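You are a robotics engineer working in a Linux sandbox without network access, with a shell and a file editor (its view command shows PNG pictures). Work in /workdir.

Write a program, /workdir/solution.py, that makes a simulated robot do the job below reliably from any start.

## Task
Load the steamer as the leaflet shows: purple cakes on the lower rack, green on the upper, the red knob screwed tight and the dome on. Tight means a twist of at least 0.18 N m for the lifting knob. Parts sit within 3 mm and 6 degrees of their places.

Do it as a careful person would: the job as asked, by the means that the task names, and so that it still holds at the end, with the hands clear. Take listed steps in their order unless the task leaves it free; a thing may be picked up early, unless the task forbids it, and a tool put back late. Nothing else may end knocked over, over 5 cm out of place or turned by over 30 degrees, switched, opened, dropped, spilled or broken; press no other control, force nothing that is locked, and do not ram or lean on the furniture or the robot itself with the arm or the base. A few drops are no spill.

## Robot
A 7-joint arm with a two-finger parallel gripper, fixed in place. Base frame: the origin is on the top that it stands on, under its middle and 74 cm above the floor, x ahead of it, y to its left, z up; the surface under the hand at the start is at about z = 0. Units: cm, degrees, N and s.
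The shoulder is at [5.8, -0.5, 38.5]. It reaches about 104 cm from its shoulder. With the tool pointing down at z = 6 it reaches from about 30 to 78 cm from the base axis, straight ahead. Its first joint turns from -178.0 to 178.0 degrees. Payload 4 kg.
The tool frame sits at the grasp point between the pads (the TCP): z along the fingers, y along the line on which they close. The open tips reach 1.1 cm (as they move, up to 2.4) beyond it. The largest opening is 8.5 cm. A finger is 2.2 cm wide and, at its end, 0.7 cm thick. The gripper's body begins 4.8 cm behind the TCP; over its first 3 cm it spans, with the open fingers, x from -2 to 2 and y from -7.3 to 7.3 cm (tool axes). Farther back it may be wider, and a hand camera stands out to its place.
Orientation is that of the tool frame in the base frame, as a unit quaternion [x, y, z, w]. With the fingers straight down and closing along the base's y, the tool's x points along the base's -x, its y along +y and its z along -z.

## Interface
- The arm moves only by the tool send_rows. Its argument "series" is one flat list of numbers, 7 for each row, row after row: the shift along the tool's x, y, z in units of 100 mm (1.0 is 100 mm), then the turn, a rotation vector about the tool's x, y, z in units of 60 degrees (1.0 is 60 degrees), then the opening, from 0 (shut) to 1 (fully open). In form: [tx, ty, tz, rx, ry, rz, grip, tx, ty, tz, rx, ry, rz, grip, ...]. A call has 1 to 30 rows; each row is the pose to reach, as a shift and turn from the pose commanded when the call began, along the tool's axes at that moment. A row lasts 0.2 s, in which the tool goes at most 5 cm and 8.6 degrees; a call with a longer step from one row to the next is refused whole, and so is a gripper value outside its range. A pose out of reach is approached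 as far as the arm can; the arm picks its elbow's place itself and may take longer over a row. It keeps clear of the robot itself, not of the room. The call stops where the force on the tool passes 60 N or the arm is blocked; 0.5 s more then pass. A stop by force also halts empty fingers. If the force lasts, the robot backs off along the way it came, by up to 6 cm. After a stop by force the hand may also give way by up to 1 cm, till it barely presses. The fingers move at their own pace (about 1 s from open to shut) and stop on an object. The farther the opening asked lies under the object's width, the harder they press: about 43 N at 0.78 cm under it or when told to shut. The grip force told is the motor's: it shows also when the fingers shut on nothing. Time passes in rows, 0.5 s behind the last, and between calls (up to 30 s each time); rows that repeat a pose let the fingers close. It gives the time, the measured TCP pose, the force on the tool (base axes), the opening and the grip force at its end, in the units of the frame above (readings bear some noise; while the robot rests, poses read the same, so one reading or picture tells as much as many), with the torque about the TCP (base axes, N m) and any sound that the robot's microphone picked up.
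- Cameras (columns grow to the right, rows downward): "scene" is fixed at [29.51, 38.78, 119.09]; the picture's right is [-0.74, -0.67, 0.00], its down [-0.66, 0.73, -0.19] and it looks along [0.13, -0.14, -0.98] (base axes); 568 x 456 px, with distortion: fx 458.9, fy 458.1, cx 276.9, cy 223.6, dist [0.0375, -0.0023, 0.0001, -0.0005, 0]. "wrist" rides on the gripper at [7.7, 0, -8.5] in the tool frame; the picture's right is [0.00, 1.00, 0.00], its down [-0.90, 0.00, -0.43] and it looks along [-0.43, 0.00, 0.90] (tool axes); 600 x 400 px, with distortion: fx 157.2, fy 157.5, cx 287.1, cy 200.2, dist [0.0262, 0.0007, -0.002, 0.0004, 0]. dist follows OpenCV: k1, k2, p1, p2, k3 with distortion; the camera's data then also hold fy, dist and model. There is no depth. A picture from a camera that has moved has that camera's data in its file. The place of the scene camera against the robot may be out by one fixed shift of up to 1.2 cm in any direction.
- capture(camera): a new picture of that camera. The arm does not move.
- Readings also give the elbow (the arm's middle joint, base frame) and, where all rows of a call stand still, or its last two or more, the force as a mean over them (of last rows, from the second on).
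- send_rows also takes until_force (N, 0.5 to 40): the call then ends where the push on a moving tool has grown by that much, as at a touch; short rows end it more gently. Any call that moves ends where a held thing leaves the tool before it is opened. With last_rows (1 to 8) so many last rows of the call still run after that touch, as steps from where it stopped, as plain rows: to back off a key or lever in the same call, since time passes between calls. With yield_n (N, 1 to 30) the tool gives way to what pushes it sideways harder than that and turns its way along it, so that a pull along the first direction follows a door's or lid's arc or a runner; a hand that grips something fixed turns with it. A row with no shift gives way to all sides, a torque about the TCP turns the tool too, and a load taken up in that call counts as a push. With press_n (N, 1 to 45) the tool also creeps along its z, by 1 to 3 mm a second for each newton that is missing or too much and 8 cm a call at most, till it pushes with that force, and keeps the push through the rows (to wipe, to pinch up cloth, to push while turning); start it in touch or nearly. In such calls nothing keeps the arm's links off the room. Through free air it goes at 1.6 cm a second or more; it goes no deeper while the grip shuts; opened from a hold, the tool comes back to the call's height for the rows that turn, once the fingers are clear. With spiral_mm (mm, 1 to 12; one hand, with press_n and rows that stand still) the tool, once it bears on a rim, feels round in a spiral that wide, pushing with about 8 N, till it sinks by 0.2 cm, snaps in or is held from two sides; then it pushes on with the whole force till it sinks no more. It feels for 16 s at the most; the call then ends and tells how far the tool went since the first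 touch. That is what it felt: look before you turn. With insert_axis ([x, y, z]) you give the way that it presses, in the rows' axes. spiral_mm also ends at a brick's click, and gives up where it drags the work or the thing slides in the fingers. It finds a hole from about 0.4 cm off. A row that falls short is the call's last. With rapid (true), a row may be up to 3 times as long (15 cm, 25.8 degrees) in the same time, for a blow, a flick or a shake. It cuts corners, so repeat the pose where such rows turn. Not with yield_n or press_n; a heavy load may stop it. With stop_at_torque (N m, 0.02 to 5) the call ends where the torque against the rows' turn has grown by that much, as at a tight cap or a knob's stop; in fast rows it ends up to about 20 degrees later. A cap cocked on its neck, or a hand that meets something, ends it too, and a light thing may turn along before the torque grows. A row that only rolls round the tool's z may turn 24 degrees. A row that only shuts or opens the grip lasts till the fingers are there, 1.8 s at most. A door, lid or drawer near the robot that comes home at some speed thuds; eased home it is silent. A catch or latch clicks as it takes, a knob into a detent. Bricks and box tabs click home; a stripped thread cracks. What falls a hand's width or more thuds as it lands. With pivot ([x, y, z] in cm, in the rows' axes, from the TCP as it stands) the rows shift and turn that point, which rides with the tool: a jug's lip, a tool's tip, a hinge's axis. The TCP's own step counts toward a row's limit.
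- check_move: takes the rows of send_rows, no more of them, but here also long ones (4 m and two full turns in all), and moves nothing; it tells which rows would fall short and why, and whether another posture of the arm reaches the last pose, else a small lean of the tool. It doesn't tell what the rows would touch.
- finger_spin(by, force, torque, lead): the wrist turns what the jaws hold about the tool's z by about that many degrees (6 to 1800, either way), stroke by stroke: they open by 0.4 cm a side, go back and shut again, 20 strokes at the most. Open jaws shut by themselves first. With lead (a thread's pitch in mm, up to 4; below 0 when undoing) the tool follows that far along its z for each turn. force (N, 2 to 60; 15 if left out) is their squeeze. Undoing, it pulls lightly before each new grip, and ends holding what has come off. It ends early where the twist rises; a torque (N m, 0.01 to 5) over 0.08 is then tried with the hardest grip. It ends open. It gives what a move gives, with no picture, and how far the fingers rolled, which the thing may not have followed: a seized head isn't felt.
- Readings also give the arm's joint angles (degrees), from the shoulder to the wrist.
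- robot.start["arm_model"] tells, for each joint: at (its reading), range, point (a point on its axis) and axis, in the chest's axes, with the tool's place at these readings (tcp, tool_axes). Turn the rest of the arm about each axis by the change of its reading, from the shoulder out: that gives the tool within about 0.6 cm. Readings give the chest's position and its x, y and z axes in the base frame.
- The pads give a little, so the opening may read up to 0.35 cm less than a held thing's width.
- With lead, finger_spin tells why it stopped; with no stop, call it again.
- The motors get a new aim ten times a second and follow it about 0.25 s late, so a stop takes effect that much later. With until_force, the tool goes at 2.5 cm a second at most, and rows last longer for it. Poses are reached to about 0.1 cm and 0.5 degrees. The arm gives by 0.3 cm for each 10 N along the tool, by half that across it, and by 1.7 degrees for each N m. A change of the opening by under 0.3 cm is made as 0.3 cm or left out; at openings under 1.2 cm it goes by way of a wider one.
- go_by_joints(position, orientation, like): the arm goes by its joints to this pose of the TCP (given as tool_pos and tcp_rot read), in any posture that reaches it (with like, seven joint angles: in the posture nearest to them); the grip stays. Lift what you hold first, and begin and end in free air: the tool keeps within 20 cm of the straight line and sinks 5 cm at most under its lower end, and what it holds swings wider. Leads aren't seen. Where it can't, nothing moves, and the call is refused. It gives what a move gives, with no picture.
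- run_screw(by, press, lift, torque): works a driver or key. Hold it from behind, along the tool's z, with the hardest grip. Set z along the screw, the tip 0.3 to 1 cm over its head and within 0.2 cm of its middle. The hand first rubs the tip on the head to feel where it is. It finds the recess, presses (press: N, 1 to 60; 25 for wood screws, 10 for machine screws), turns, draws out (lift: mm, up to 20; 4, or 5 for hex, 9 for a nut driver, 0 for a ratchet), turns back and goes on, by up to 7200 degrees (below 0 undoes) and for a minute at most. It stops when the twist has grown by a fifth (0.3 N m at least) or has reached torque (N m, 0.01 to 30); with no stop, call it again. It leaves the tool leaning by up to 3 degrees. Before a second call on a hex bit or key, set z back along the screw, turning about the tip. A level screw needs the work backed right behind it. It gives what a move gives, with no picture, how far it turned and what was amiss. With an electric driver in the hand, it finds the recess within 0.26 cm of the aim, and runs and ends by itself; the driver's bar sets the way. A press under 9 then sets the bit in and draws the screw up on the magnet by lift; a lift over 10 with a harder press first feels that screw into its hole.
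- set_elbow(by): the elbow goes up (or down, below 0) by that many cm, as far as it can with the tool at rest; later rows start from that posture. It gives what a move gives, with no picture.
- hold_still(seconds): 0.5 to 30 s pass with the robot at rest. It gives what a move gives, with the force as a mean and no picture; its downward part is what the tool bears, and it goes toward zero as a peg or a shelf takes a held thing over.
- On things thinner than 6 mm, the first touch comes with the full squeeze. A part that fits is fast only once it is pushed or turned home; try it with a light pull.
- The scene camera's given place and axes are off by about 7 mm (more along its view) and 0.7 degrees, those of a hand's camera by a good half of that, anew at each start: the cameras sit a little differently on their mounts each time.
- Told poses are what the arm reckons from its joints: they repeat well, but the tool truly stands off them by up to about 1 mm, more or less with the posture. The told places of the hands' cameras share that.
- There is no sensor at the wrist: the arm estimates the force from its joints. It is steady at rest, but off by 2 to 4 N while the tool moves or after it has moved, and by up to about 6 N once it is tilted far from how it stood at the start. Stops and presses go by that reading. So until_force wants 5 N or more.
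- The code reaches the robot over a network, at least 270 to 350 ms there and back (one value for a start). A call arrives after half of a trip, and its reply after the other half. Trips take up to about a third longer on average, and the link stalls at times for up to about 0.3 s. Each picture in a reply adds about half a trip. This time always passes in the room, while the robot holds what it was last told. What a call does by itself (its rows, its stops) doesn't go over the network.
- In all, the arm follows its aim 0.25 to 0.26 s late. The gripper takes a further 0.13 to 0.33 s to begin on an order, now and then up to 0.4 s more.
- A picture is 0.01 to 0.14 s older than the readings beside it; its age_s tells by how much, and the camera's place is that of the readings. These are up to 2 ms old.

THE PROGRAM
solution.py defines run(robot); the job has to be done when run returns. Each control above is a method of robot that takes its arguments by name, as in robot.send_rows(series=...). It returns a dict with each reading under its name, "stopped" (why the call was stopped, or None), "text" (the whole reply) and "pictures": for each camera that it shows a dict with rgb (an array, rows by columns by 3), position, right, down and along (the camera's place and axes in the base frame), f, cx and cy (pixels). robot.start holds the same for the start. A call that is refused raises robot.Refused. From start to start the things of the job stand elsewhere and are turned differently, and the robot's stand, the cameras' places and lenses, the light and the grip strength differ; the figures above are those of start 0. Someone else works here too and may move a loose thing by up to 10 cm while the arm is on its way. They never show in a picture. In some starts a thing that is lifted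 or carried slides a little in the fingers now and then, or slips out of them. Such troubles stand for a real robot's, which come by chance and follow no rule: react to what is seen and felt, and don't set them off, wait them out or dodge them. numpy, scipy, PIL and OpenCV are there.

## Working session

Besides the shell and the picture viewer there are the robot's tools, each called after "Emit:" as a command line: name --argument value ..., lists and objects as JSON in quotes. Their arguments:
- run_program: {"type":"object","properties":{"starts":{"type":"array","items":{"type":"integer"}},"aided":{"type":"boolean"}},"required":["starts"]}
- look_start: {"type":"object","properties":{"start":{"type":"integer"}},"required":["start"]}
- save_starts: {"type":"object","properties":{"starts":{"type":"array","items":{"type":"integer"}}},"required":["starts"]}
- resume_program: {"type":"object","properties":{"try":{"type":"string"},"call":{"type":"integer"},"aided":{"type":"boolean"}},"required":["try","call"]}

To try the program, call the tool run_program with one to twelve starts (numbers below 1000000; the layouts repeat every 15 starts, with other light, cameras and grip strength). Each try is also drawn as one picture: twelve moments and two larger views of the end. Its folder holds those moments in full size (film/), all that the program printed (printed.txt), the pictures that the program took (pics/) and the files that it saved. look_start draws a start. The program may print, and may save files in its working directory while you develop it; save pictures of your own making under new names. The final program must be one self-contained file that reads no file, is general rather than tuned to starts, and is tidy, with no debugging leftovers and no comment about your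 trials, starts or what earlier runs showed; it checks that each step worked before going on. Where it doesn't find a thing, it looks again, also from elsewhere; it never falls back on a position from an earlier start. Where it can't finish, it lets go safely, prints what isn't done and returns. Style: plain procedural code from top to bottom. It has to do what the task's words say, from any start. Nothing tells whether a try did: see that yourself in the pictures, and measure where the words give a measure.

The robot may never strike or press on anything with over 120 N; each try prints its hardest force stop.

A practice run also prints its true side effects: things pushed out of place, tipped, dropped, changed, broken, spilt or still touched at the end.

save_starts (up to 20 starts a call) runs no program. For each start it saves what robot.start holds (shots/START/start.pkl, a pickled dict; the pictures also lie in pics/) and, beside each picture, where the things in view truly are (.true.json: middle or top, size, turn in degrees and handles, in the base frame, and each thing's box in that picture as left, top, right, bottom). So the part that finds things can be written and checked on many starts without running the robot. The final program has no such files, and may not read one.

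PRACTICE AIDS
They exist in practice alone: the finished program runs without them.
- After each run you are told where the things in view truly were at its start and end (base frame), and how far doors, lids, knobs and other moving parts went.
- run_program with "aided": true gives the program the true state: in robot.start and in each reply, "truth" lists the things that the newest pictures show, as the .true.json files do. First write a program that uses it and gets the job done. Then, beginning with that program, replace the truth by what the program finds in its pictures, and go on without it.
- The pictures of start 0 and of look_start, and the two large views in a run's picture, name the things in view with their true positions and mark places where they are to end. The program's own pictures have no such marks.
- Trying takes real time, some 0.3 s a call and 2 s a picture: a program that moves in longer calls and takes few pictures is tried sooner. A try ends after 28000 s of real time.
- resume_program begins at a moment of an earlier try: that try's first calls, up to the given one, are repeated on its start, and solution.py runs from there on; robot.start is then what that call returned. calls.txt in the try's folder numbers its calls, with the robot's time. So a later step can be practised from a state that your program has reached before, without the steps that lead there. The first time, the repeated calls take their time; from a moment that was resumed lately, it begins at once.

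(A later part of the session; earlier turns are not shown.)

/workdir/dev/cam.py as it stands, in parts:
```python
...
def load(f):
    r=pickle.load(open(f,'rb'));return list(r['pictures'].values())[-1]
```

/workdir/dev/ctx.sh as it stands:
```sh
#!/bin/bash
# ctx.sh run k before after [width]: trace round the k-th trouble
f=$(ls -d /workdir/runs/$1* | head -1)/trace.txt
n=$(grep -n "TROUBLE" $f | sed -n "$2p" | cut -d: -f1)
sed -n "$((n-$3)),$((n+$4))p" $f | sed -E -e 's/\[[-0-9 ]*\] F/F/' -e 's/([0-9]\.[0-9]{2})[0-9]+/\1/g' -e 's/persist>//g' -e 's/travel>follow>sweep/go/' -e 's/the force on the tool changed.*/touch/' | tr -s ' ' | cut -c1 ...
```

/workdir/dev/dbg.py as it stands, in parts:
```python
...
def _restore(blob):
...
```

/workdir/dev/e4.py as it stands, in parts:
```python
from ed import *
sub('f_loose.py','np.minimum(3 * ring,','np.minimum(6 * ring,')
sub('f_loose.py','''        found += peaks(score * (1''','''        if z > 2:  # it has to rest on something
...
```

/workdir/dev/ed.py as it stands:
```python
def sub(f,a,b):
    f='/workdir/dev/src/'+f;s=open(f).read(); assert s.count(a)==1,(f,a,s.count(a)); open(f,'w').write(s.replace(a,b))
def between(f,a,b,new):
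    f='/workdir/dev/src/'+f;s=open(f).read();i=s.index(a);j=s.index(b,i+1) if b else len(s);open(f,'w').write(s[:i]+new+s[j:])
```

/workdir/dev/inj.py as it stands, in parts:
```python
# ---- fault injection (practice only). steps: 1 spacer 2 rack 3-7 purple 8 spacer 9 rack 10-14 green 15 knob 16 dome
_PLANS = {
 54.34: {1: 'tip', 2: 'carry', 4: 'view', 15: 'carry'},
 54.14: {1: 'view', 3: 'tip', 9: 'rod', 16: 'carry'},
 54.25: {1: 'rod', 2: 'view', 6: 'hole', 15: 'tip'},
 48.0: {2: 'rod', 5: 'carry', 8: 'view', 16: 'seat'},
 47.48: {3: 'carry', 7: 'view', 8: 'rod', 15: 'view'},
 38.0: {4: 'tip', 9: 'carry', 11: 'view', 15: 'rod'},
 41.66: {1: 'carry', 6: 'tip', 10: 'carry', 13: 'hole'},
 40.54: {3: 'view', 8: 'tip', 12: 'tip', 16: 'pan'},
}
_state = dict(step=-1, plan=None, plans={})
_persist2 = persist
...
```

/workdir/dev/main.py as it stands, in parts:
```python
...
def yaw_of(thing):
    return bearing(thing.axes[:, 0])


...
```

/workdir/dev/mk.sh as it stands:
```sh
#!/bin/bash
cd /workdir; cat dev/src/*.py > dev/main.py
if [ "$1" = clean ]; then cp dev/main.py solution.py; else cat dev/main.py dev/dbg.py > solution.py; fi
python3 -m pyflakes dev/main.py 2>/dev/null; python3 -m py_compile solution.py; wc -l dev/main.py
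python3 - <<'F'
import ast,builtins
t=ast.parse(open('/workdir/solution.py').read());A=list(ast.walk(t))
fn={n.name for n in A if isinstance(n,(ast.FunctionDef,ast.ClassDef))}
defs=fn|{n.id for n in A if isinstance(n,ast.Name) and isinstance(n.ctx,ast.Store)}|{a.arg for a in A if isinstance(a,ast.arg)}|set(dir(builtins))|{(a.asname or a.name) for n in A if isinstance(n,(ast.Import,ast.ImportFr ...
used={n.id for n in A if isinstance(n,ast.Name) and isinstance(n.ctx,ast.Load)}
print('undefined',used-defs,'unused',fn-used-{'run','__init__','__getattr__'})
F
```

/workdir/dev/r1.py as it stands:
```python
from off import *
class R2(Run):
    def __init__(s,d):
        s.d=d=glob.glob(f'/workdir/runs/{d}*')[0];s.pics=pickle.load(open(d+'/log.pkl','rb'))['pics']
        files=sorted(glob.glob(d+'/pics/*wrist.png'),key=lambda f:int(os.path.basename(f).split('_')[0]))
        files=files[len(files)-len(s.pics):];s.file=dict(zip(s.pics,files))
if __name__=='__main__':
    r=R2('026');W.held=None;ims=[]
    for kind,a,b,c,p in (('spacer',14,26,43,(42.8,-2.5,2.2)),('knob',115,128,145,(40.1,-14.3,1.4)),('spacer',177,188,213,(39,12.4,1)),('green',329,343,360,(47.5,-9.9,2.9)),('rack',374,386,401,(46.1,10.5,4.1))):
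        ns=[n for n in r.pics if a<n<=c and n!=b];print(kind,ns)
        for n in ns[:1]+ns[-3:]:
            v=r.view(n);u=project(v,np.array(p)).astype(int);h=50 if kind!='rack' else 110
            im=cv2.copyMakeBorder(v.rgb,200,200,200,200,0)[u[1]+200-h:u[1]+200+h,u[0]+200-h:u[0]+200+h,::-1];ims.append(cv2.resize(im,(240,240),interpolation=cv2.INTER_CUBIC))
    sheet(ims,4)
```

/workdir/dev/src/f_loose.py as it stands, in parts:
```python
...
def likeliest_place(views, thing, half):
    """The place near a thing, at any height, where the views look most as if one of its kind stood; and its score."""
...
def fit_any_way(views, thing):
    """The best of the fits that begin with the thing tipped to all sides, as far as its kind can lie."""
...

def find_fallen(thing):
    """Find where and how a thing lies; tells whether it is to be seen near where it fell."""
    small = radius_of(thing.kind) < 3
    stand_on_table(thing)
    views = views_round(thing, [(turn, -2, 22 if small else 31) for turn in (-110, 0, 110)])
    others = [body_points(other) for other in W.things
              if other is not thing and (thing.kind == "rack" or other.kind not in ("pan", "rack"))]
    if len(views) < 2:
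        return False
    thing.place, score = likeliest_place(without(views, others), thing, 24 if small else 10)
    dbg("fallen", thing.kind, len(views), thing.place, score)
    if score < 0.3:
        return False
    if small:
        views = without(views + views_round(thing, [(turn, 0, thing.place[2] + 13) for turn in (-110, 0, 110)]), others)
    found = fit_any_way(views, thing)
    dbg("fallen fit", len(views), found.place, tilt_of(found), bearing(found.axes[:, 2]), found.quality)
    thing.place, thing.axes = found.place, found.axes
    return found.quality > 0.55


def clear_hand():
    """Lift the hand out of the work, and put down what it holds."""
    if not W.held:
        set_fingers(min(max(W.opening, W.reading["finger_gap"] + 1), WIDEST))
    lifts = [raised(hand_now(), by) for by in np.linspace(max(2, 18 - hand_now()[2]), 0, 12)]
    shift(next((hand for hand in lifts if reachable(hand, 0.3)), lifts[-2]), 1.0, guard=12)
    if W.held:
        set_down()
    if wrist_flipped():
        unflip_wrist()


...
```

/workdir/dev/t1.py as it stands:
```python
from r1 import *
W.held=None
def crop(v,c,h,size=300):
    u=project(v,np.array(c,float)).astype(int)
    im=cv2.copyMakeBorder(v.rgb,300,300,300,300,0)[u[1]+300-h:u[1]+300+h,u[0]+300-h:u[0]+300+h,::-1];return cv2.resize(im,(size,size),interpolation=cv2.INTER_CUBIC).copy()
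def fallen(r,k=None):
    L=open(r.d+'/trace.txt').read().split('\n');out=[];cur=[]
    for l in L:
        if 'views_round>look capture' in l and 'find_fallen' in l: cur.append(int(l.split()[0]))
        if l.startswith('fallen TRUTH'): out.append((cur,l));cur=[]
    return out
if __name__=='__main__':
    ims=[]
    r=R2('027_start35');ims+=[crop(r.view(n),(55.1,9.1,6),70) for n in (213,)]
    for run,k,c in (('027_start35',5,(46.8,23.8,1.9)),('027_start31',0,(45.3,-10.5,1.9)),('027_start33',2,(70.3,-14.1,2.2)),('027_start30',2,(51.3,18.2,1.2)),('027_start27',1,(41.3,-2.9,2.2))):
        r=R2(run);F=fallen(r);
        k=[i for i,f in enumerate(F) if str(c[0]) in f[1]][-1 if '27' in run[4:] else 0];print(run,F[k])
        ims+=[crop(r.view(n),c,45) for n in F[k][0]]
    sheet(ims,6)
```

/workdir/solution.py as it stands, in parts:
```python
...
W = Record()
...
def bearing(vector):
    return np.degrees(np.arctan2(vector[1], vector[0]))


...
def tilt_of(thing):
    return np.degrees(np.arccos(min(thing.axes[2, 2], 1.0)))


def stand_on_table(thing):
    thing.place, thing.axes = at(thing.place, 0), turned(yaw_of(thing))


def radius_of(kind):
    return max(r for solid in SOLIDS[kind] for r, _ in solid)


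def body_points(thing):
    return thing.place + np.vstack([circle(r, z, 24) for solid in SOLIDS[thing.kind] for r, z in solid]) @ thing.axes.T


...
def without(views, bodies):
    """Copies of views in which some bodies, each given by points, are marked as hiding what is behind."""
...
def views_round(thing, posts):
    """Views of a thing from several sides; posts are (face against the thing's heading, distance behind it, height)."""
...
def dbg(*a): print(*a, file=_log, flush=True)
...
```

```bash
cd /workdir/dev; cat > e5.py <<'EOF'
from ed import *
between('f_loose.py','def find_fallen','def clear_hand','''def find_fallen(thing):
    """Find where and how a thing lies, from high up and then from close by; tells whether it is near where it fell."""
    others = [body_points(other) for other in W.things
              if other is not thing and (thing.kind == "rack" or other.kind not in ("pan", "rack"))]
    stand_on_table(thing)
    views = []
    for half, height in [(24, 22), (8, 13)] if radius_of(thing.kind) < 3 else [(12, 31)]:
        views += without(views_round(thing, [(turn, -1, max(thing.place[2], 0) + height) for turn in (-110, 0, 110)]), others)
        if not views:
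            return False
        thing.place, score = likeliest_place(views, thing, half)
        dbg("fallen", thing.kind, len(views), thing.place, score)
        if score < 0.3:
            return False
    found = fit_any_way(views, thing)
    dbg("fallen fit", len(views), found.place, tilt_of(found), bearing(found.axes[:, 2]), found.quality)
    thing.place, thing.axes = found.place, found.axes
    return found.quality > 0.5


''')
s=open('inj.py').read()
i=s.index('_PLANS = {');j=s.index('_state =')
s=s[:i]+'''_PLANS = {
 54.34: {1: 'tip', 2: 'carry', 4: 'carry', 15: 'carry'},
 54.14: {1: 'view', 3: 'tip', 9: 'rod', 16: 'carry'},
 54.25: {4: 'carry', 9: 'view', 15: 'tip'},
 48.0: {2: 'rod', 5: 'carry', 8: 'view', 16: 'seat'},
 47.48: {3: 'carry', 6: 'carry', 8: 'rod', 15: 'view'},
 41.66: {1: 'carry', 6: 'tip', 10: 'carry', 16: 'carry'},
 40.54: {4: 'carry', 7: 'carry', 11: 'carry', 15: 'tip'},
 38.0: {3: 'carry', 5: 'carry', 12: 'carry', 15: 'carry'},
}
'''+s[j:]
open('inj.py','w').write(s)
EOF
python3 e5.py; ./mk.sh; cat inj.py >> ../solution.py; python3 -m py_compile ../solution.py; cd ..; grep -ih "sound\|crack\|thud" runs/027*/trace.txt | sed -E "s/.*\['(.*)'\]/\1/" | cut -c1-120 | sort | uniq -c | sort -rn | head; grep -h "finger_spin" runs/027_start28/trace.txt | cut -c1-420
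```

```text
1626 dev/main.py
undefined set() unused {'_restore'}
     10 heard: thud
481 persist>persist>persist>screw_knob><genexpr>>spin_knob finger_spin {'by': 720, 'force': 15, 'torque': 0.33, 'lead': 1.25} t927 [ 52.36   0.13  16.26 -60.26  -0.07] [ 10  39  15 101 -14  42 -48] F [1.3, 0.7, -0.8] 4.6 0.0 ['fingers rolled: 720.0', 'strokes: 6']
482 persist>persist>persist>screw_knob><genexpr>>spin_knob finger_spin {'by': 720, 'force': 15, 'torque': 0.33, 'lead': 1.25} t991 [ 52.33   0.08  16.13 -59.9   -0.18] [ 10  39  16 102 -15  42 -47] F [1.9, 0.5, -0.1] 4.6 0.1 ['fingers rolled: 720.0', 'strokes: 6']
483 persist>persist>persist>screw_knob><genexpr>>spin_knob finger_spin {'by': 720, 'force': 15, 'torque': 0.33, 'lead': 1.25} t1053 [ 52.35   0.08  15.9  177.94   0.57] [  30   47   48  102  -43   52 -144] F [0.6, 1.0, -1.6] 4.72 0.0 ['fingers rolled: 657.0', 'strokes: 6', 'stopped: the twist at the wrist rose to the torque asked for']
484 persist>persist>persist>screw_knob>spin_knob finger_spin {'by': 720, 'force': 15, 'torque': 0.33, 'lead': 1.25} t1066 [ 52.39   0.09  15.88 168.18   0.51] [  31   48   50  102  -45   53 -153] F [0.9, -0.1, -0.8] 4.72 0.1 ['fingers rolled: 1.0', 'strokes: 2', 'stopped: the twist at the wrist rose to the torque asked for']
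```

Emit:
run_program --starts '[26,27,30,31,33,34,35,37,38,39,40,41]' --aided true

```text
start 26: the program ran to its end; ended at 1436 s after 570 calls; force stops 0; side effects: none; picture: runs/028_start26/film.png
truly, at the start (base frame, cm): spacer tube middle [32.4, 14.4, 1.6], turned -87.0 degrees; steaming rack middle [57.0, 21.7, 1.2], turned -135.0 degrees; purple cake cup middle [25.0, 1.3, 1.9], turned 130.0 degrees; purple cake cup middle [30.3, -26.5, 1.9], turned 123.0 degrees; purple cake cup middle [65.9, 44.5, 1.9], turned -97.0 degrees; purple cake cup middle [24.7, -21.0, 1.9], turned -85.0 degrees; purple cake cup middle [35.4, -18.8, 1.9], turned 68.0 degrees; spacer tube middle [37.5, 23.7, 1.6], turned -136.0 degrees; steaming rack middle [71.0, 7.7, 1.2], turned -135.0 degrees; green cake cup middle [44.0, 41.8, 1.9], turned 63.0 degrees; green cake cup middle [71.3, 27.5, 1.9], turned 116.0 degrees; green cake cup middle [13.6, -24.5, 1.9], turned -116.0 degrees; green cake cup middle [20.2, -33.8, 1.9], turned 46.0 degrees; green cake cup middle [95.1, 5.4, 1.9], turned -171.0 degrees; glass dome middle [43.3, -33.9, 7.6], turned -132.0 degrees; lifting knob middle [47.8, 29.8, 1.2], turned -55.0 degrees
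truly, at the end (base frame, cm): steaming rack middle [48.4, -3.3, 7.6], turned -134.0 degrees; purple cake cup middle [25.0, 1.3, 1.9], turned 130.0 degrees; purple cake cup middle [30.3, -26.5, 1.9], turned 123.0 degrees; purple cake cup middle [65.9, 44.5, 1.9], turned -97.0 degrees; purple cake cup middle [24.7, -21.0, 1.9], turned -85.0 degrees; purple cake cup middle [35.4, -18.8, 1.9], turned 68.0 degrees; spacer tube middle [37.7, 24.1, 1.6], turned -128.0 degrees; steaming rack middle [56.9, -1.3, 5.7], turned -141.0 degrees; green cake cup middle [44.0, 41.8, 1.9], turned 63.0 degrees; green cake cup middle [71.3, 27.5, 1.9], turned 116.0 degrees; green cake cup middle [13.6, -24.5, 1.9], turned -116.0 degrees; green cake cup middle [20.2, -33.8, 1.9], turned 46.0 degrees; green cake cup middle [95.1, 5.4, 1.9], turned -171.0 degrees; glass dome middle [43.3, -33.9, 7.6], turned -132.0 degrees; lifting knob middle [47.8, 29.8, 1.2], turned -55.0 degrees; steamer pan middle [48.4, -3.4, 6.7], turned -136.0 degrees
INJECT tip spacer
Trouble: the spacer slipped out of the fingers.
INJECT carry rack
Trouble: the rack slipped out of the fingers.
Trouble: there is no room to grip the rack.
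Trouble: the rack does not go on the rod.
Trouble: the rack does not go on the rod.
Trouble: the rack does not go on the rod.
Trouble: the rack does not go on the rod.
Trouble: the rack is not in its seat.
Stopped: a step failed again and again. Not done: lower rack, purple cake 1, purple cake 2, purple cake 3, purple cake 4, purple cake 5, upper spacer, upper rack, green cake 1, green cake 2, green cake 3, green cake 4, green cake 5, red knob, dome.

start 27: the program ran to its end; ended at 627 s after 330 calls; force stops 0; side effects: none; picture: runs/028_start27/film.png
truly, at the start (base frame, cm): spacer tube middle [43.6, 10.4, 1.6], turned -165.0 degrees; steaming rack middle [56.7, 20.0, 1.2], turned -135.0 degrees; purple cake cup middle [24.2, -3.3, 1.9], turned -136.0 degrees; purple cake cup middle [26.2, -18.1, 1.9], turned -102.0 degrees; purple cake cup middle [75.1, 27.8, 1.9], turned -102.0 degrees; purple cake cup middle [33.4, 10.6, 1.9], turned -142.0 degrees; purple cake cup middle [14.2, -24.0, 1.9], turned 36.0 degrees; spacer tube middle [38.5, 15.6, 1.6], turned -3.0 degrees; steaming rack middle [71.0, 7.7, 1.2], turned -135.0 degrees; green cake cup middle [67.9, 38.3, 1.9], turned -68.0 degrees; green cake cup middle [87.1, 12.2, 1.9], turned -51.0 degrees; green cake cup middle [14.7, -5.9, 1.9], turned -23.0 degrees; green cake cup middle [20.9, -33.4, 1.9], turned 47.0 degrees; green cake cup middle [41.6, 37.1, 1.9], turned 22.0 degrees; glass dome middle [38.2, -27.6, 7.6], turned -135.0 degrees; lifting knob middle [32.3, -14.8, 1.2], turned -37.0 degrees
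truly, at the end (base frame, cm): spacer tube middle [41.3, -2.8, 2.2], turned -152.0 degrees; steaming rack middle [56.7, 20.0, 1.2], turned -135.0 degrees; purple cake cup middle [24.2, -3.3, 1.9], turned -136.0 degrees; purple cake cup middle [26.2, -18.1, 1.9], turned -102.0 degrees; purple cake cup middle [75.1, 27.8, 1.9], turned -102.0 degrees; purple cake cup middle [33.4, 10.6, 1.9], turned -142.0 degrees; purple cake cup middle [14.2, -24.0, 1.9], turned 36.0 degrees; spacer tube middle [38.5, 15.6, 1.6], turned -3.0 degrees; steaming rack middle [71.0, 7.7, 1.2], turned -135.0 degrees; green cake cup middle [67.9, 38.3, 1.9], turned -68.0 degrees; green cake cup middle [87.1, 12.2, 1.9], turned -51.0 degrees; green cake cup middle [14.7, -5.9, 1.9], turned -23.0 degrees; green cake cup middle [20.9, -33.4, 1.9], turned 47.0 degrees; green cake cup middle [41.6, 37.1, 1.9], turned 22.0 degrees; glass dome middle [38.2, -27.6, 7.6], turned -135.0 degrees; lifting knob middle [32.3, -14.8, 1.2], turned -37.0 degrees
INJECT view spacer
Trouble: the spacer slipped out of the fingers.
Trouble: there is no room to grip the spacer.
Trouble: there is no room to grip the spacer.
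Trouble: there is no room to grip the spacer.
Trouble: there is no room to grip the spacer.
Trouble: there is no room to grip the spacer.
Trouble: there is no room to grip the spacer.
Stopped: a step failed again and again. Not done: lower spacer, lower rack, purple cake 1, purple cake 2, purple cake 3, purple cake 4, purple cake 5, upper spacer, upper rack, green cake 1, green cake 2, green cake 3, green cake 4, green cake 5, red knob, dome.

start 30: the program ran to its end; ended at 1368 s after 644 calls; force stops 0; side effects: none; picture: runs/028_start30/film.png
truly, at the start (base frame, cm): spacer tube middle [44.9, 20.1, 1.6], turned 22.0 degrees; steaming rack middle [60.5, 30.6, 1.2], turned -132.0 degrees; purple cake cup middle [35.0, 24.5, 1.9], turned 173.0 degrees; purple cake cup middle [30.2, 9.6, 1.9], turned -36.0 degrees; purple cake cup middle [82.8, 41.2, 1.9], turned 161.0 degrees; purple cake cup middle [33.2, 0.7, 1.9], turned 55.0 degrees; purple cake cup middle [24.3, -24.3, 1.9], turned 102.0 degrees; spacer tube middle [64.9, 0.6, 1.6], turned 74.0 degrees; steaming rack middle [74.5, 18.3, 1.2], turned -135.0 degrees; green cake cup middle [38.4, 37.6, 1.9], turned 73.0 degrees; green cake cup middle [97.1, 18.4, 1.9], turned 28.0 degrees; green cake cup middle [20.6, 4.3, 1.9], turned -157.0 degrees; green cake cup middle [28.6, -11.7, 1.9], turned -52.0 degrees; green cake cup middle [86.7, 27.6, 1.9], turned 59.0 degrees; glass dome middle [44.5, -20.6, 7.6], turned -130.0 degrees; lifting knob middle [39.5, 17.8, 1.2], turned -143.0 degrees
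truly, at the end (base frame, cm): steaming rack middle [52.4, 7.1, 11.2], turned -171.0 degrees; purple cake cup middle [51.5, 12.6, 5.3], turned 42.0 degrees; steaming rack middle [52.4, 7.2, 5.8], turned -136.0 degrees; green cake cup middle [54.8, 12.2, 10.7], turned 44.0 degrees; green cake cup middle [57.9, 6.2, 10.7], turned 44.0 degrees; green cake cup middle [53.2, 1.7, 10.7], turned -135.0 degrees; green cake cup middle [48.3, 11.0, 10.7], turned 43.0 degrees; green cake cup middle [47.4, 4.6, 10.7], turned 44.0 degrees; glass dome middle [52.4, 7.2, 11.0], turned -93.0 degrees; lifting knob middle [52.3, 7.1, 13.6], turned 145.0 degrees; steamer pan middle [52.3, 7.1, 6.7], turned -135.0 degrees; leaflet middle [78.3, -6.1, 13.3], turned -135.0 degrees
INJECT view rack
Trouble: the rack slipped out of the fingers.
INJECT tip knob
Trouble: the knob slipped out of the fingers.
The steamer is loaded.

start 31: the program ran to its end; ended at 1100 s after 600 calls; force stops 0; side effects: none; picture: runs/028_start31/film.png
truly, at the start (base frame, cm): spacer tube middle [57.2, -11.4, 1.6], turned -143.0 degrees; steaming rack middle [67.2, -25.3, 1.2], turned 178.0 degrees; purple cake cup middle [30.9, -21.1, 1.9], turned 166.0 degrees; purple cake cup middle [12.7, -23.3, 1.9], turned -98.0 degrees; purple cake cup middle [83.2, -32.7, 1.9], turned -95.0 degrees; purple cake cup middle [49.5, -20.0, 1.9], turned 2.0 degrees; purple cake cup middle [39.8, -9.3, 1.9], turned 44.0 degrees; spacer tube middle [18.3, -21.5, 1.6], turned -174.0 degrees; steaming rack middle [66.0, -44.1, 1.2], turned 179.0 degrees; green cake cup middle [75.8, -7.8, 1.9], turned -163.0 degrees; green cake cup middle [82.6, -52.4, 1.9], turned -115.0 degrees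; green cake cup middle [23.7, -18.1, 1.9], turned -179.0 degrees; green cake cup middle [0.4, -32.7, 1.9], turned 0.0 degrees; green cake cup middle [81.6, -44.4, 1.9], turned -91.0 degrees; glass dome middle [14.9, -52.0, 7.6], turned 148.0 degrees; lifting knob middle [46.6, -14.2, 1.2], turned -84.0 degrees
truly, at the end (base frame, cm): spacer tube middle [8.4, -36.7, 1.0], turned -64.0 degrees; steaming rack middle [67.2, -25.3, 1.2], turned 178.0 degrees; purple cake cup middle [41.9, -42.6, 5.3], turned -179.0 degrees; purple cake cup middle [36.7, -38.6, 5.3], turned 179.0 degrees; purple cake cup middle [47.3, -38.8, 5.3], turned 180.0 degrees; purple cake cup middle [38.8, -32.5, 5.3], turned 0.0 degrees; purple cake cup middle [45.4, -32.5, 5.3], turned -2.0 degrees; steaming rack middle [42.1, -37.0, 5.9], turned 180.0 degrees; green cake cup middle [75.8, -7.8, 1.9], turned -163.0 degrees; green cake cup middle [82.6, -52.4, 1.9], turned -115.0 degrees; green cake cup middle [0.4, -32.7, 1.9], turned 0.0 degrees; green cake cup middle [81.6, -44.4, 1.9], turned -91.0 degrees; glass dome middle [14.9, -52.0, 7.6], turned 148.0 degrees; lifting knob middle [46.6, -14.2, 1.2], turned -84.0 degrees; steamer pan middle [42.0, -37.0, 6.7], turned 180.0 degrees
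INJECT rod rack
Trouble: the rack slipped out of the fingers.
INJECT carry purple cake
Trouble: the purple cake slipped out of the fingers.
INJECT view spacer
Trouble: the spacer slipped out of the fingers.
Trouble: there is no room to grip the spacer.
Trouble: a move was cut short.
Trouble: a move was cut short.
Trouble: a move was cut short.
Trouble: a move was cut short.
Trouble: a move was cut short.
Stopped: a step failed again and again. Not done: upper spacer, upper rack, green cake 1, green cake 2, green cake 3, green cake 4, green cake 5, red knob, dome.

start 33: the program ran to its end; ended at 1640 s after 798 calls; force stops 0; side effects: none; picture: runs/028_start33/film.png
truly, at the start (base frame, cm): spacer tube middle [24.1, 22.2, 1.6], turned -90.0 degrees; steaming rack middle [64.0, 42.9, 1.2], turned -135.0 degrees; purple cake cup middle [42.1, 29.3, 1.9], turned -172.0 degrees; purple cake cup middle [32.1, 5.2, 1.9], turned -116.0 degrees; purple cake cup middle [73.7, 58.4, 1.9], turned -161.0 degrees; purple cake cup middle [33.1, 18.2, 1.9], turned 169.0 degrees; purple cake cup middle [38.6, 36.3, 1.9], turned 139.0 degrees; spacer tube middle [51.7, 38.6, 1.6], turned -55.0 degrees; steaming rack middle [77.6, 29.3, 1.2], turned -138.0 degrees; green cake cup middle [55.3, 53.6, 1.9], turned -118.0 degrees; green cake cup middle [90.0, 40.7, 1.9], turned -143.0 degrees; green cake cup middle [25.2, -12.5, 1.9], turned 130.0 degrees; green cake cup middle [29.9, -3.9, 1.9], turned -2.0 degrees; green cake cup middle [82.1, 46.6, 1.9], turned -120.0 degrees; glass dome middle [44.8, -12.7, 7.6], turned 134.0 degrees; lifting knob middle [39.9, 8.2, 1.2], turned 160.0 degrees
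truly, at the end (base frame, cm): steaming rack middle [55.9, 17.6, 11.2], turned -172.0 degrees; purple cake cup middle [50.2, 18.7, 5.3], turned -135.0 degrees; purple cake cup middle [55.1, 23.3, 5.3], turned -138.0 degrees; steaming rack middle [55.8, 17.7, 5.8], turned -137.0 degrees; green cake cup middle [50.8, 15.2, 10.7], turned -150.0 degrees; green cake cup middle [52.0, 21.7, 10.7], turned -136.0 degrees; green cake cup middle [56.6, 12.1, 10.7], turned -137.0 degrees; green cake cup middle [58.5, 22.6, 10.7], turned 44.0 degrees; green cake cup middle [61.4, 16.6, 10.7], turned -135.0 degrees; glass dome middle [55.8, 17.7, 11.0], turned 171.0 degrees; lifting knob middle [55.7, 17.6, 13.6], turned 33.0 degrees; steamer pan middle [55.7, 17.6, 6.7], turned -136.0 degrees; leaflet middle [83.1, 5.3, 13.3], turned -136.0 degrees
INJECT carry purple cake
Trouble: the purple cake slipped out of the fingers.
INJECT rod spacer
Trouble: the spacer slipped out of the fingers.
INJECT view knob
Trouble: the knob slipped out of the fingers.
Trouble: there is no room to grip the knob.
Trouble: there is no room to grip the knob.
The steamer is loaded.

start 34: the program ran to its end; ended at 1932 s after 1088 calls; force stops 0; side effects: none; picture: runs/028_start34/film.png
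truly, at the start (base frame, cm): spacer tube middle [33.2, 0.5, 1.6], turned 58.0 degrees; steaming rack middle [50.8, 14.6, 1.2], turned -135.0 degrees; purple cake cup middle [17.3, 5.2, 1.9], turned -54.0 degrees; purple cake cup middle [27.0, -24.7, 1.9], turned 53.0 degrees; purple cake cup middle [52.8, 35.8, 1.9], turned 59.0 degrees; purple cake cup middle [22.7, -9.8, 1.9], turned 34.0 degrees; purple cake cup middle [30.3, 5.7, 1.9], turned 35.0 degrees; spacer tube middle [63.7, 24.6, 1.6], turned -163.0 degrees; steaming rack middle [63.2, 0.7, 1.2], turned -137.0 degrees; green cake cup middle [73.6, 24.1, 1.9], turned -118.0 degrees; green cake cup middle [79.0, 7.6, 1.9], turned -171.0 degrees; green cake cup middle [16.7, -31.1, 1.9], turned -45.0 degrees; green cake cup middle [1.6, -27.1, 1.9], turned -107.0 degrees; green cake cup middle [68.7, 14.0, 1.9], turned 37.0 degrees; glass dome middle [33.5, -42.2, 7.6], turned 127.0 degrees; lifting knob middle [24.2, 16.0, 1.2], turned 153.0 degrees
truly, at the end (base frame, cm): steaming rack middle [41.8, -10.6, 11.2], turned -171.0 degrees; purple cake cup middle [36.2, -9.8, 5.3], turned -134.0 degrees; purple cake cup middle [45.8, -14.5, 5.3], turned 46.0 degrees; purple cake cup middle [46.7, -8.0, 5.3], turned 44.0 degrees; purple cake cup middle [40.7, -5.1, 5.3], turned 45.0 degrees; steaming rack middle [41.8, -10.6, 5.9], turned -134.0 degrees; green cake cup middle [37.7, -6.7, 10.7], turned -136.0 degrees; green cake cup middle [54.1, -1.8, 1.9], turned -133.0 degrees; green cake cup middle [44.1, -5.6, 10.7], turned 46.0 degrees; green cake cup middle [47.2, -11.4, 10.7], turned 45.0 degrees; green cake cup middle [36.8, -13.2, 10.7], turned 45.0 degrees; glass dome middle [33.5, -42.2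, 7.6], turned 127.0 degrees; lifting knob middle [24.2, 16.0, 1.2], turned 153.0 degrees; fairy bulb middle [69.4, 29.8, 2.2], turned -135.0 degrees; fairy bulb middle [72.7, 33.1, 2.2], turned -135.0 degrees; fairy bulb middle [76.0, 36.4, 2.2], turned -135.0 degrees
INJECT carry purple cake
Trouble: the purple cake slipped out of the fingers.
INJECT carry purple cake
Trouble: the purple cake slipped out of the fingers.
INJECT carry green cake
Trouble: the green cake slipped out of the fingers.
Trouble: no green cake is to be seen.
Trouble: no green cake is to be seen.
Trouble: no green cake is to be seen.
Trouble: no green cake is to be seen.
Trouble: no green cake is to be seen.
Trouble: no green cake is to be seen.
Trouble: no green cake is to be seen.
Stopped: a step failed again and again. Not done: green cake 5, red knob, dome.

start 35: the program ran to its end; ended at 1189 s after 639 calls; force stops 0; side effects: none; picture: runs/028_start35/film.png
truly, at the start (base frame, cm): spacer tube middle [33.4, 17.5, 1.6], turned 35.0 degrees; steaming rack middle [49.7, 36.8, 1.2], turned 107.0 degrees; purple cake cup middle [25.1, 1.9, 1.9], turned -159.0 degrees; purple cake cup middle [39.1, -10.0, 1.9], turned -85.0 degrees; purple cake cup middle [78.6, 36.2, 1.9], turned -43.0 degrees; purple cake cup middle [34.5, -2.2, 1.9], turned 18.0 degrees; purple cake cup middle [46.5, 17.5, 1.9], turned -148.0 degrees; spacer tube middle [41.5, 22.0, 1.6], turned -114.0 degrees; steaming rack middle [76.9, 16.2, 1.2], turned -132.0 degrees; green cake cup middle [62.9, 21.0, 1.9], turned 135.0 degrees; green cake cup middle [67.9, 40.6, 1.9], turned 129.0 degrees; green cake cup middle [39.7, 13.5, 1.9], turned -38.0 degrees; green cake cup middle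 [23.3, -25.1, 1.9], turned 136.0 degrees; green cake cup middle [102.7, 14.6, 1.9], turned -73.0 degrees; glass dome middle [47.0, -29.1, 7.6], turned -1.0 degrees; lifting knob middle [35.3, 7.9, 1.2], turned -58.0 degrees
truly, at the end (base frame, cm): spacer tube middle [33.4, 17.5, 1.6], turned 35.0 degrees; steaming rack middle [42.6, 42.6, 1.2], turned 109.0 degrees; purple cake cup middle [42.3, -2.7, 1.9], turned -16.0 degrees; purple cake cup middle [53.4, -1.5, 5.3], turned -134.0 degrees; purple cake cup middle [78.6, 36.2, 1.9], turned -43.0 degrees; purple cake cup middle [60.8, 6.2, 5.3], turned 45.0 degrees; purple cake cup middle [54.9, 9.1, 5.3], turned -133.0 degrees; steaming rack middle [56.0, 3.6, 5.9], turned -135.0 degrees; green cake cup middle [62.9, 21.0, 1.9], turned 135.0 degrees; green cake cup middle [67.9, 40.6, 1.9], turned 129.0 degrees; green cake cup middle [39.7, 13.5, 1.9], turned -38.0 degrees; green cake cup middle [23.3, -25.1, 1.9], turned 136.0 degrees; green cake cup middle [102.7, 14.6, 1.9], turned -73.0 degrees; glass dome middle [47.0, -29.1, 7.6], turned -1.0 degrees; lifting knob middle [35.3, 7.9, 1.2], turned -58.0 degrees; steamer pan middle [55.9, 3.5, 6.7], turned -135.0 degrees
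INJECT carry spacer
Trouble: the spacer slipped out of the fingers.
INJECT tip purple cake
Trouble: the purple cake slipped out of the fingers.
Trouble: a move was cut short.
Trouble: a move was cut short.
Trouble: a move was cut short.
Trouble: a move was cut short.
Trouble: a move was cut short.
Trouble: a move was cut short.
Stopped: a step failed again and again. Not done: purple cake 4, purple cake 5, upper spacer, upper rack, green cake 1, green cake 2, green cake 3, green cake 4, green cake 5, red knob, dome.

start 37: the program ran to its end; ended at 479 s after 267 calls; force stops 0; side effects: none; picture: runs/028_start37/film.png
truly, at the start (base frame, cm): spacer tube middle [39.5, 13.4, 1.6], turned 124.0 degrees; steaming rack middle [53.6, 27.0, 1.2], turned -146.0 degrees; purple cake cup middle [18.7, -1.0, 1.9], turned -108.0 degrees; purple cake cup middle [26.8, -19.9, 1.9], turned -91.0 degrees; purple cake cup middle [71.2, 31.8, 1.9], turned 102.0 degrees; purple cake cup middle [26.3, 11.2, 1.9], turned 138.0 degrees; purple cake cup middle [38.2, -18.8, 1.9], turned 35.0 degrees; spacer tube middle [31.6, 2.0, 1.6], turned 176.0 degrees; steaming rack middle [69.8, 7.7, 1.2], turned -133.0 degrees; green cake cup middle [50.8, 47.0, 1.9], turned -60.0 degrees; green cake cup middle [85.3, 11.7, 1.9], turned 118.0 degrees; green cake cup middle [31.0, -11.4, 1.9], turned -75.0 degrees; green cake cup middle [25.2, -40.2, 1.9], turned -98.0 degrees; green cake cup middle [78.1, 23.4, 1.9], turned 153.0 degrees; glass dome middle [44.8, -34.3, 7.6], turned -135.0 degrees; lifting knob middle [37.1, 8.6, 1.2], turned 166.0 degrees
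truly, at the end (base frame, cm): spacer tube middle [39.5, 13.7, 1.6], turned 125.0 degrees; steaming rack middle [59.9, 24.5, 1.2], turned -146.0 degrees; purple cake cup middle [18.7, -1.0, 1.9], turned -108.0 degrees; purple cake cup middle [26.8, -19.9, 1.9], turned -91.0 degrees; purple cake cup middle [71.2, 31.8, 1.9], turned 102.0 degrees; purple cake cup middle [32.0, 21.2, 2.3], turned 12.0 degrees; purple cake cup middle [47.9, 2.1, 5.3], turned 46.0 degrees; steaming rack middle [48.8, -3.4, 5.9], turned -134.0 degrees; green cake cup middle [50.8, 47.0, 1.9], turned -60.0 degrees; green cake cup middle [85.3, 11.7, 1.9], turned 118.0 degrees; green cake cup middle [31.0, -11.4, 1.9], turned -75.0 degrees; green cake cup middle [25.2, -40.2, 1.9], turned -98.0 degrees; green cake cup middle [78.1, 23.4, 1.9], turned 153.0 degrees; glass dome middle [44.8, -34.3, 7.6], turned -135.0 degrees; lifting knob middle [37.6, 7.9, 1.2], turned 166.0 degrees
INJECT carry purple cake
Trouble: the purple cake slipped out of the fingers.
Trouble: row 1 steps farther than a row can; nothing moved.
Trouble: a move was cut short.
Trouble: a move was cut short.
Trouble: a move was cut short.
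Trouble: a move was cut short.
Trouble: a move was cut short.
Stopped: a step failed again and again. Not done: purple cake 2, purple cake 3, purple cake 4, purple cake 5, upper spacer, upper rack, green cake 1, green cake 2, green cake 3, green cake 4, green cake 5, red knob, dome.

start 38: the program ran to its end; ended at 1030 s after 500 calls; force stops 0; side effects: none; picture: runs/028_start38/film.png
truly, at the start (base frame, cm): spacer tube middle [21.8, -33.8, 1.6], turned -168.0 degrees; steaming rack middle [22.5, 7.6, 1.2], turned -2.0 degrees; purple cake cup middle [20.2, -40.9, 1.9], turned 157.0 degrees; purple cake cup middle [42.8, -61.8, 1.9], turned -4.0 degrees; purple cake cup middle [59.9, 23.1, 1.9], turned -158.0 degrees; purple cake cup middle [19.0, -13.3, 1.9], turned -133.0 degrees; purple cake cup middle [37.4, -45.9, 1.9], turned 158.0 degrees; spacer tube middle [50.6, -9.8, 1.6], turned -67.0 degrees; steaming rack middle [44.8, 5.6, 1.2], turned -90.0 degrees; green cake cup middle [21.5, 23.8, 1.9], turned -5.0 degrees; green cake cup middle [51.0, 22.6, 1.9], turned -41.0 degrees; green cake cup middle [20.1, -50.9, 1.9], turned 7.0 degrees; green cake cup middle [27.1, -52.8, 1.9], turned 3.0 degrees; green cake cup middle [32.0, 22.1, 1.9], turned -137.0 degrees; glass dome middle [53.9, -42.4, 7.6], turned -90.0 degrees; lifting knob middle [33.3, -37.3, 1.2], turned 63.0 degrees
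truly, at the end (base frame, cm): spacer tube middle [21.8, -33.8, 1.6], turned -168.0 degrees; steaming rack middle [22.5, 7.6, 1.2], turned -2.0 degrees; purple cake cup middle [42.7, -18.0, 5.3], turned -89.0 degrees; purple cake cup middle [32.4, -14.8, 5.3], turned 91.0 degrees; purple cake cup middle [38.8, -23.4, 5.3], turned 90.0 degrees; purple cake cup middle [38.6, -12.7, 5.3], turned -89.0 degrees; purple cake cup middle [32.6, -21.4, 5.3], turned -89.0 degrees; steaming rack middle [37.1, -18.0, 5.9], turned -161.0 degrees; green cake cup middle [21.5, 23.8, 1.9], turned -5.0 degrees; green cake cup middle [51.0, 22.6, 1.9], turned -41.0 degrees; green cake cup middle [20.1, -50.9, 1.9], turned 7.0 degrees; green cake cup middle [27.1, -52.8, 1.9], turned 3.0 degrees; green cake cup middle [32.0, 22.1, 1.9], turned -137.0 degrees; glass dome middle [53.9, -42.4, 7.6], turned -90.0 degrees; lifting knob middle [33.3, -37.3, 1.2], turned 63.0 degrees; steamer pan middle [37.0, -18.0, 6.7], turned -90.0 degrees
Trouble: there is no room to grip the spacer.
Trouble: there is no room to grip the spacer.
Trouble: there is no room to grip the spacer.
Trouble: there is no room to grip the spacer.
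Trouble: there is no room to grip the spacer.
Trouble: there is no room to grip the spacer.
Trouble: there is no room to grip the spacer.
Stopped: a step failed again and again. Not done: upper spacer, upper rack, green cake 1, green cake 2, green cake 3, green cake 4, green cake 5, red knob, dome.

start 39: the program ran to its end; ended at 1148 s after 527 calls; force stops 0; side effects: none; picture: runs/028_start39/film.png
truly, at the start (base frame, cm): spacer tube middle [44.1, 29.1, 1.6], turned 20.0 degrees; steaming rack middle [63.6, 29.4, 1.2], turned -135.0 degrees; purple cake cup middle [41.5, -6.9, 1.9], turned -143.0 degrees; purple cake cup middle [31.8, -1.7, 1.9], turned -72.0 degrees; purple cake cup middle [51.0, 21.7, 1.9], turned 76.0 degrees; purple cake cup middle [40.4, 9.3, 1.9], turned 155.0 degrees; purple cake cup middle [39.5, 18.6, 1.9], turned 55.0 degrees; spacer tube middle [23.7, 12.2, 1.6], turned -23.0 degrees; steaming rack middle [77.6, 15.6, 1.2], turned -137.0 degrees; green cake cup middle [59.7, 49.0, 1.9], turned -2.0 degrees; green cake cup middle [74.8, 38.3, 1.9], turned -130.0 degrees; green cake cup middle [25.5, -8.8, 1.9], turned -9.0 degrees; green cake cup middle [21.0, -20.5, 1.9], turned -90.0 degrees; green cake cup middle [87.7, 26.3, 1.9], turned 80.0 degrees; glass dome middle [46.1, -29.8, 7.6], turned -52.0 degrees; lifting knob middle [46.3, 15.4, 1.2], turned -77.0 degrees
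truly, at the end (base frame, cm): steaming rack middle [55.9, 3.5, 11.2], turned -170.0 degrees; purple cake cup middle [54.8, 9.0, 5.3], turned -136.0 degrees; steaming rack middle [55.7, 3.6, 5.8], turned -63.0 degrees; green cake cup middle [56.7, -2.0, 10.7], turned 44.0 degrees; green cake cup middle [61.2, 2.7, 10.7], turned -135.0 degrees; green cake cup middle [58.3, 8.6, 10.7], turned 45.0 degrees; green cake cup middle [51.8, 7.4, 10.7], turned 44.0 degrees; green cake cup middle [50.8, 0.9, 10.7], turned 45.0 degrees; glass dome middle [55.9, 3.6, 11.0], turned -11.0 degrees; steamer pan middle [55.8, 3.5, 6.7], turned -135.0 degrees; leaflet middle [81.8, -9.6, 13.3], turned -135.0 degrees
The steamer is loaded.

start 40: the program ran to its end; ended at 1199 s after 557 calls; force stops 0; side effects: none; picture: runs/028_start40/film.png
truly, at the start (base frame, cm): spacer tube middle [47.6, -17.9, 1.6], turned 54.0 degrees; steaming rack middle [60.3, -12.9, 1.2], turned 177.0 degrees; purple cake cup middle [19.6, -23.2, 1.9], turned 164.0 degrees; purple cake cup middle [28.3, -20.6, 1.9], turned -27.0 degrees; purple cake cup middle [80.0, -27.6, 1.9], turned -175.0 degrees; purple cake cup middle [36.2, -14.7, 1.9], turned -85.0 degrees; purple cake cup middle [20.8, -34.5, 1.9], turned 35.0 degrees; spacer tube middle [78.9, -15.5, 1.6], turned -90.0 degrees; steaming rack middle [66.8, -41.4, 1.2], turned 175.0 degrees; green cake cup middle [74.9, -2.8, 1.9], turned -38.0 degrees; green cake cup middle [81.9, -37.1, 1.9], turned 128.0 degrees; green cake cup middle [11.9, -25.5, 1.9], turned -89.0 degrees; green cake cup middle [3.0, -23.4, 1.9], turned -142.0 degrees; green cake cup middle [84.7, -14.6, 1.9], turned 167.0 degrees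; glass dome middle [12.5, -53.8, 7.6], turned -129.0 degrees; lifting knob middle [4.1, -31.3, 1.2], turned 8.0 degrees
truly, at the end (base frame, cm): steaming rack middle [42.0, -37.1, 11.2], turned 143.0 degrees; purple cake cup middle [45.3, -32.5, 5.3], turned -1.0 degrees; steaming rack middle [42.0, -37.0, 5.8], turned -109.0 degrees; green cake cup middle [36.7, -35.2, 10.7], turned 1.0 degrees; green cake cup middle [38.6, -41.5, 10.7], turned 1.0 degrees; green cake cup middle [42.1, -31.4, 10.7], turned -1.0 degrees; green cake cup middle [47.3, -35.3, 10.7], turned 0.0 degrees; green cake cup middle [45.2, -41.6, 10.7], turned 179.0 degrees; glass dome middle [42.0, -37.2, 11.0], turned -94.0 degrees; steamer pan middle [42.0, -37.0, 6.7], turned 180.0 degrees; leaflet middle [53.8, -64.7, 13.3], turned 179.0 degrees
The steamer is loaded.

start 41: the program ran to its end; ended at 1268 s after 588 calls; force stops 0; side effects: none; picture: runs/028_start41/film.png
truly, at the start (base frame, cm): spacer tube middle [32.4, 14.4, 1.6], turned -87.0 degrees; steaming rack middle [57.0, 21.7, 1.2], turned -135.0 degrees; purple cake cup middle [25.0, 1.3, 1.9], turned 130.0 degrees; purple cake cup middle [30.3, -26.5, 1.9], turned 123.0 degrees; purple cake cup middle [65.9, 44.5, 1.9], turned -97.0 degrees; purple cake cup middle [24.7, -21.0, 1.9], turned -85.0 degrees; purple cake cup middle [35.4, -18.8, 1.9], turned 68.0 degrees; spacer tube middle [37.5, 23.7, 1.6], turned -136.0 degrees; steaming rack middle [71.0, 7.7, 1.2], turned -135.0 degrees; green cake cup middle [44.0, 41.8, 1.9], turned 63.0 degrees; green cake cup middle [71.3, 27.5, 1.9], turned 116.0 degrees; green cake cup middle [13.6, -24.5, 1.9], turned -116.0 degrees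; green cake cup middle [20.2, -33.8, 1.9], turned 46.0 degrees; green cake cup middle [95.1, 5.4, 1.9], turned -171.0 degrees; glass dome middle [43.3, -33.9, 7.6], turned -132.0 degrees; lifting knob middle [47.8, 29.8, 1.2], turned -55.0 degrees
truly, at the end (base frame, cm): steaming rack middle [48.7, -3.6, 11.2], turned -171.0 degrees; purple cake cup middle [43.0, -2.7, 5.3], turned 45.0 degrees; purple cake cup middle [47.6, 2.0, 5.3], turned 44.0 degrees; steaming rack middle [48.6, -3.5, 5.8], turned -135.0 degrees; green cake cup middle [44.6, 0.4, 10.7], turned 44.0 degrees; green cake cup middle [51.1, 1.5, 10.7], turned 45.0 degrees; green cake cup middle [43.6, -6.1, 10.7], turned -135.0 degrees; green cake cup middle [54.2, -4.5, 10.7], turned 45.0 degrees; green cake cup middle [49.4, -9.2, 10.7], turned -134.0 degrees; glass dome middle [48.8, -3.6, 11.0], turned -94.0 degrees; lifting knob middle [48.6, -3.6, 13.6], turned -141.0 degrees; steamer pan middle [48.6, -3.6, 6.7], turned -135.0 degrees; leaflet middle [74.7, -16.7, 13.3], turned -135.0 degrees
Trouble: the spacer is not where it was.
Trouble: the rack slipped out of the fingers.
The steamer is loaded.
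```

```bash
cd /workdir; dev/ctx.sh 028_start38 1 6 3 200; echo ====; dev/ctx.sh 028_start41 1 5 1 200; echo; dev/ctx.sh 028_start41 2 10 1 230; cat > dev/t5.py <<'EOF'
from t1 import *
import re
exec(open('dbg.py').read().split('def _plain')[1].join(['def _plain','']))
_pk=pickle
def state(run,call=None):
    d=glob.glob(f'/workdir/runs/{run}*')[0];S=pickle.load(open(d+'/states.pkl','rb'));_restore(S[call or max(S)]);return d
if __name__=='__main__':
    state('028_start38')
    for t in W.things: print(t.kind,t.place,t in W.stack)
    print([(l.place,yaw_of(l)) for l in W.leaflets]);print(W.table);print(W.walls)
    c=W.clutter;print(c[np.hypot(c[:,0]-21.8,c[:,1]+33.8)<14])
EOF
cd dev; python3 t5.py
```

```text
STEP 266 load_spacer 7.0
267 load_spacer>take>pick>set_fingers>_send 1 t523 [ 36.19 -10.52 17.55 -83.84 0.09] F [0.6, 0.3, 0.8] 4.0 0.1 
268 load_spacer>take>pick>go>_send 10 t526 [ 21.72 -33.85 17.5 -65.25 -0.15] F [-0.4, 1.4, 0.8] 4.0 0.1 
269 load_spacer>take>pick>go>_send 4 t527 [ 21.78 -33.78 8.54 -64.84 -0.04] F [0.0, -1.2, 1.1] 4.0 0.1 
270 load_spacer>take>pick>look capture
measure spacer [ 35.68 -29.6 0. ] [ 35.93 -28.87 0. ] 0.33
TROUBLE there is no room to grip the spacer
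271 clear_hand>set_fingers>_send 1 t531 [ 21.79 -33.84 8.56 -64.84 0.12] F [-0.1, -1.1, 1.2] 5.0 0.1 
272 clear_hand>shift>_send 10 {'until_force': 12} t536 [ 21.86 -33.85 18.03 -64.84 0.12] F [-0.8, 1.1, 0.4] 5.0 0.0 
273 set_fingers>_send 1 t538 [ 21.86 -33.86 18.03 -64.84 0.12] F [-0.8, 0.9, 0.4] 8.52 0.1 
====
STEP 274 load_spacer 7.0
275 load_spacer>take>pick>set_fingers>_send 1 t499 [41.38 -4.88 17.62 9.76 0.09] F [-0.8, -0.8, -0.1] 3.96 0.1 
276 load_spacer>take>pick>go>_send 10 t502 [37.44 23.55 17.58 36.83 -0.04] F [-0.4, -1.4, -0.4] 3.99 0.0 
277 load_spacer>take>pick>go>_send 4 t504 [37.51 23.56 8.6 36.83 0. ] F [0.0, -1.7, -0.3] 3.96 0.1 
278 load_spacer>take>pick>look capture
TROUBLE the spacer is not where it was
279 clear_hand>set_fingers>_send 1 t506 [37.53 23.57 8.67 36.83 0.07] F [1.0, -1.8, -1.0] 5.01 0.1 

STEP 346 load_rack 10.1 36
347 load_rack>take>pick>set_fingers>_send 1 t628 [41.31 -2.95 17.55 -4.36 0.01] F [0.1, -0.8, 0.6] 4.2 0.1 
348 load_rack>take>pick>go>_send 11 t631 [57.04 21.33 17.7 22.37 -0.04] F [0.3, 0.8, -0.1] 4.2 0.1 
349 load_rack>take>pick>go>_send 4 t632 [56.91 21.47 8.04 22.84 0. ] F [0.5, -1.6, 0.6] 4.2 0.1 
350 load_rack>take>pick>look capture
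measure rack [57.03 21.56 0. ] [56.94 21.51 0. ] 0.95
351 load_rack>take>pick>grip>shift>_send 1 t635 [56.99 21.58 6.23 22.84 0.09] F [0.4, 0.4, 0.3] 4.2 0.1 
352 load_rack>take>pick>grip>shift>_send 7 {'until_force': 10} t638 [56.85 21.4 2.96 22.96 -0.04] F [0.8, -0.1, 0.2] 4.2 0.1 
353 load_rack>take>pick>grip>set_fingers>_send 1 t640 [56.82 21.47 2.95 22.96 -0.04] F [0.6, -0.5, -0.4] 2.19 25.4 
354 load_rack>take>pick>shift>_send 6 t642 [56.8 21.5 6.63 22.96 0.11] F [-0.4, -1.0, -1.0] 1.65 0.1 ['stopped in row 5: the held thing left the tool; the commanded pose is now the measured one']
TROUBLE the rack slipped out of the fingers
355 clear_hand>set_fingers>_send 1 t643 [56.8 21.52 6.64 22.96 0.11] F [-0.4, -1.0, -1.1] 2.64 0.0 
pan [ 37.01 -17.97   0.  ] True
dome [ 54.19 -42.55   0.  ] False
rack [22.69  7.62  0.  ] False
rack [ 37.01 -17.97   4.7 ] True
purple cake [ 38.69 -12.63   3.4 ] True
purple cake [ 42.61 -17.92   3.4 ] True
purple cake [ 32.5 -21.3   3.4] True
purple cake [ 32.45 -14.72   3.4 ] True
purple cake [ 38.78 -23.28   3.4 ] True
green cake [ 27.28 -52.79   0.  ] False
green cake [32.06 22.17  0.  ] False
green cake [50.94 22.53  0.  ] False
green cake [ 20.05 -50.53   0.  ] False
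green cake [21.6  23.91  0.  ] False
knob [ 33.42 -37.32   0.  ] False
spacer [ 21.79 -33.83   0.  ] False
spacer [ 37.01 -17.97   1.6 ] True
[(array([55.45, -7.05,  0.  ]), np.float64(-0.7362793040322982)), (array([54.86, 70.97,  0.  ]), np.float64(-0.004306017223619587))]
[[ 22. 100.]
 [ -9. 100.]
 [-11.   0.]
 [ -8. -85.]
 [ 74. -86.]
 [ 76. -84.]
 [ 76.  49.]]
[array([[  -0.,   -1.,    0., -100.]]), array([[  0.01,   1.  ,   0.  , -85.09]]), array([[  -0.71,    0.71,    0.  , -113.14]]), array([[ -1.,   0.,   0., -76.]]), array([[ -0.69,  -0.73,   0.  , -87.81]])]
[]
```

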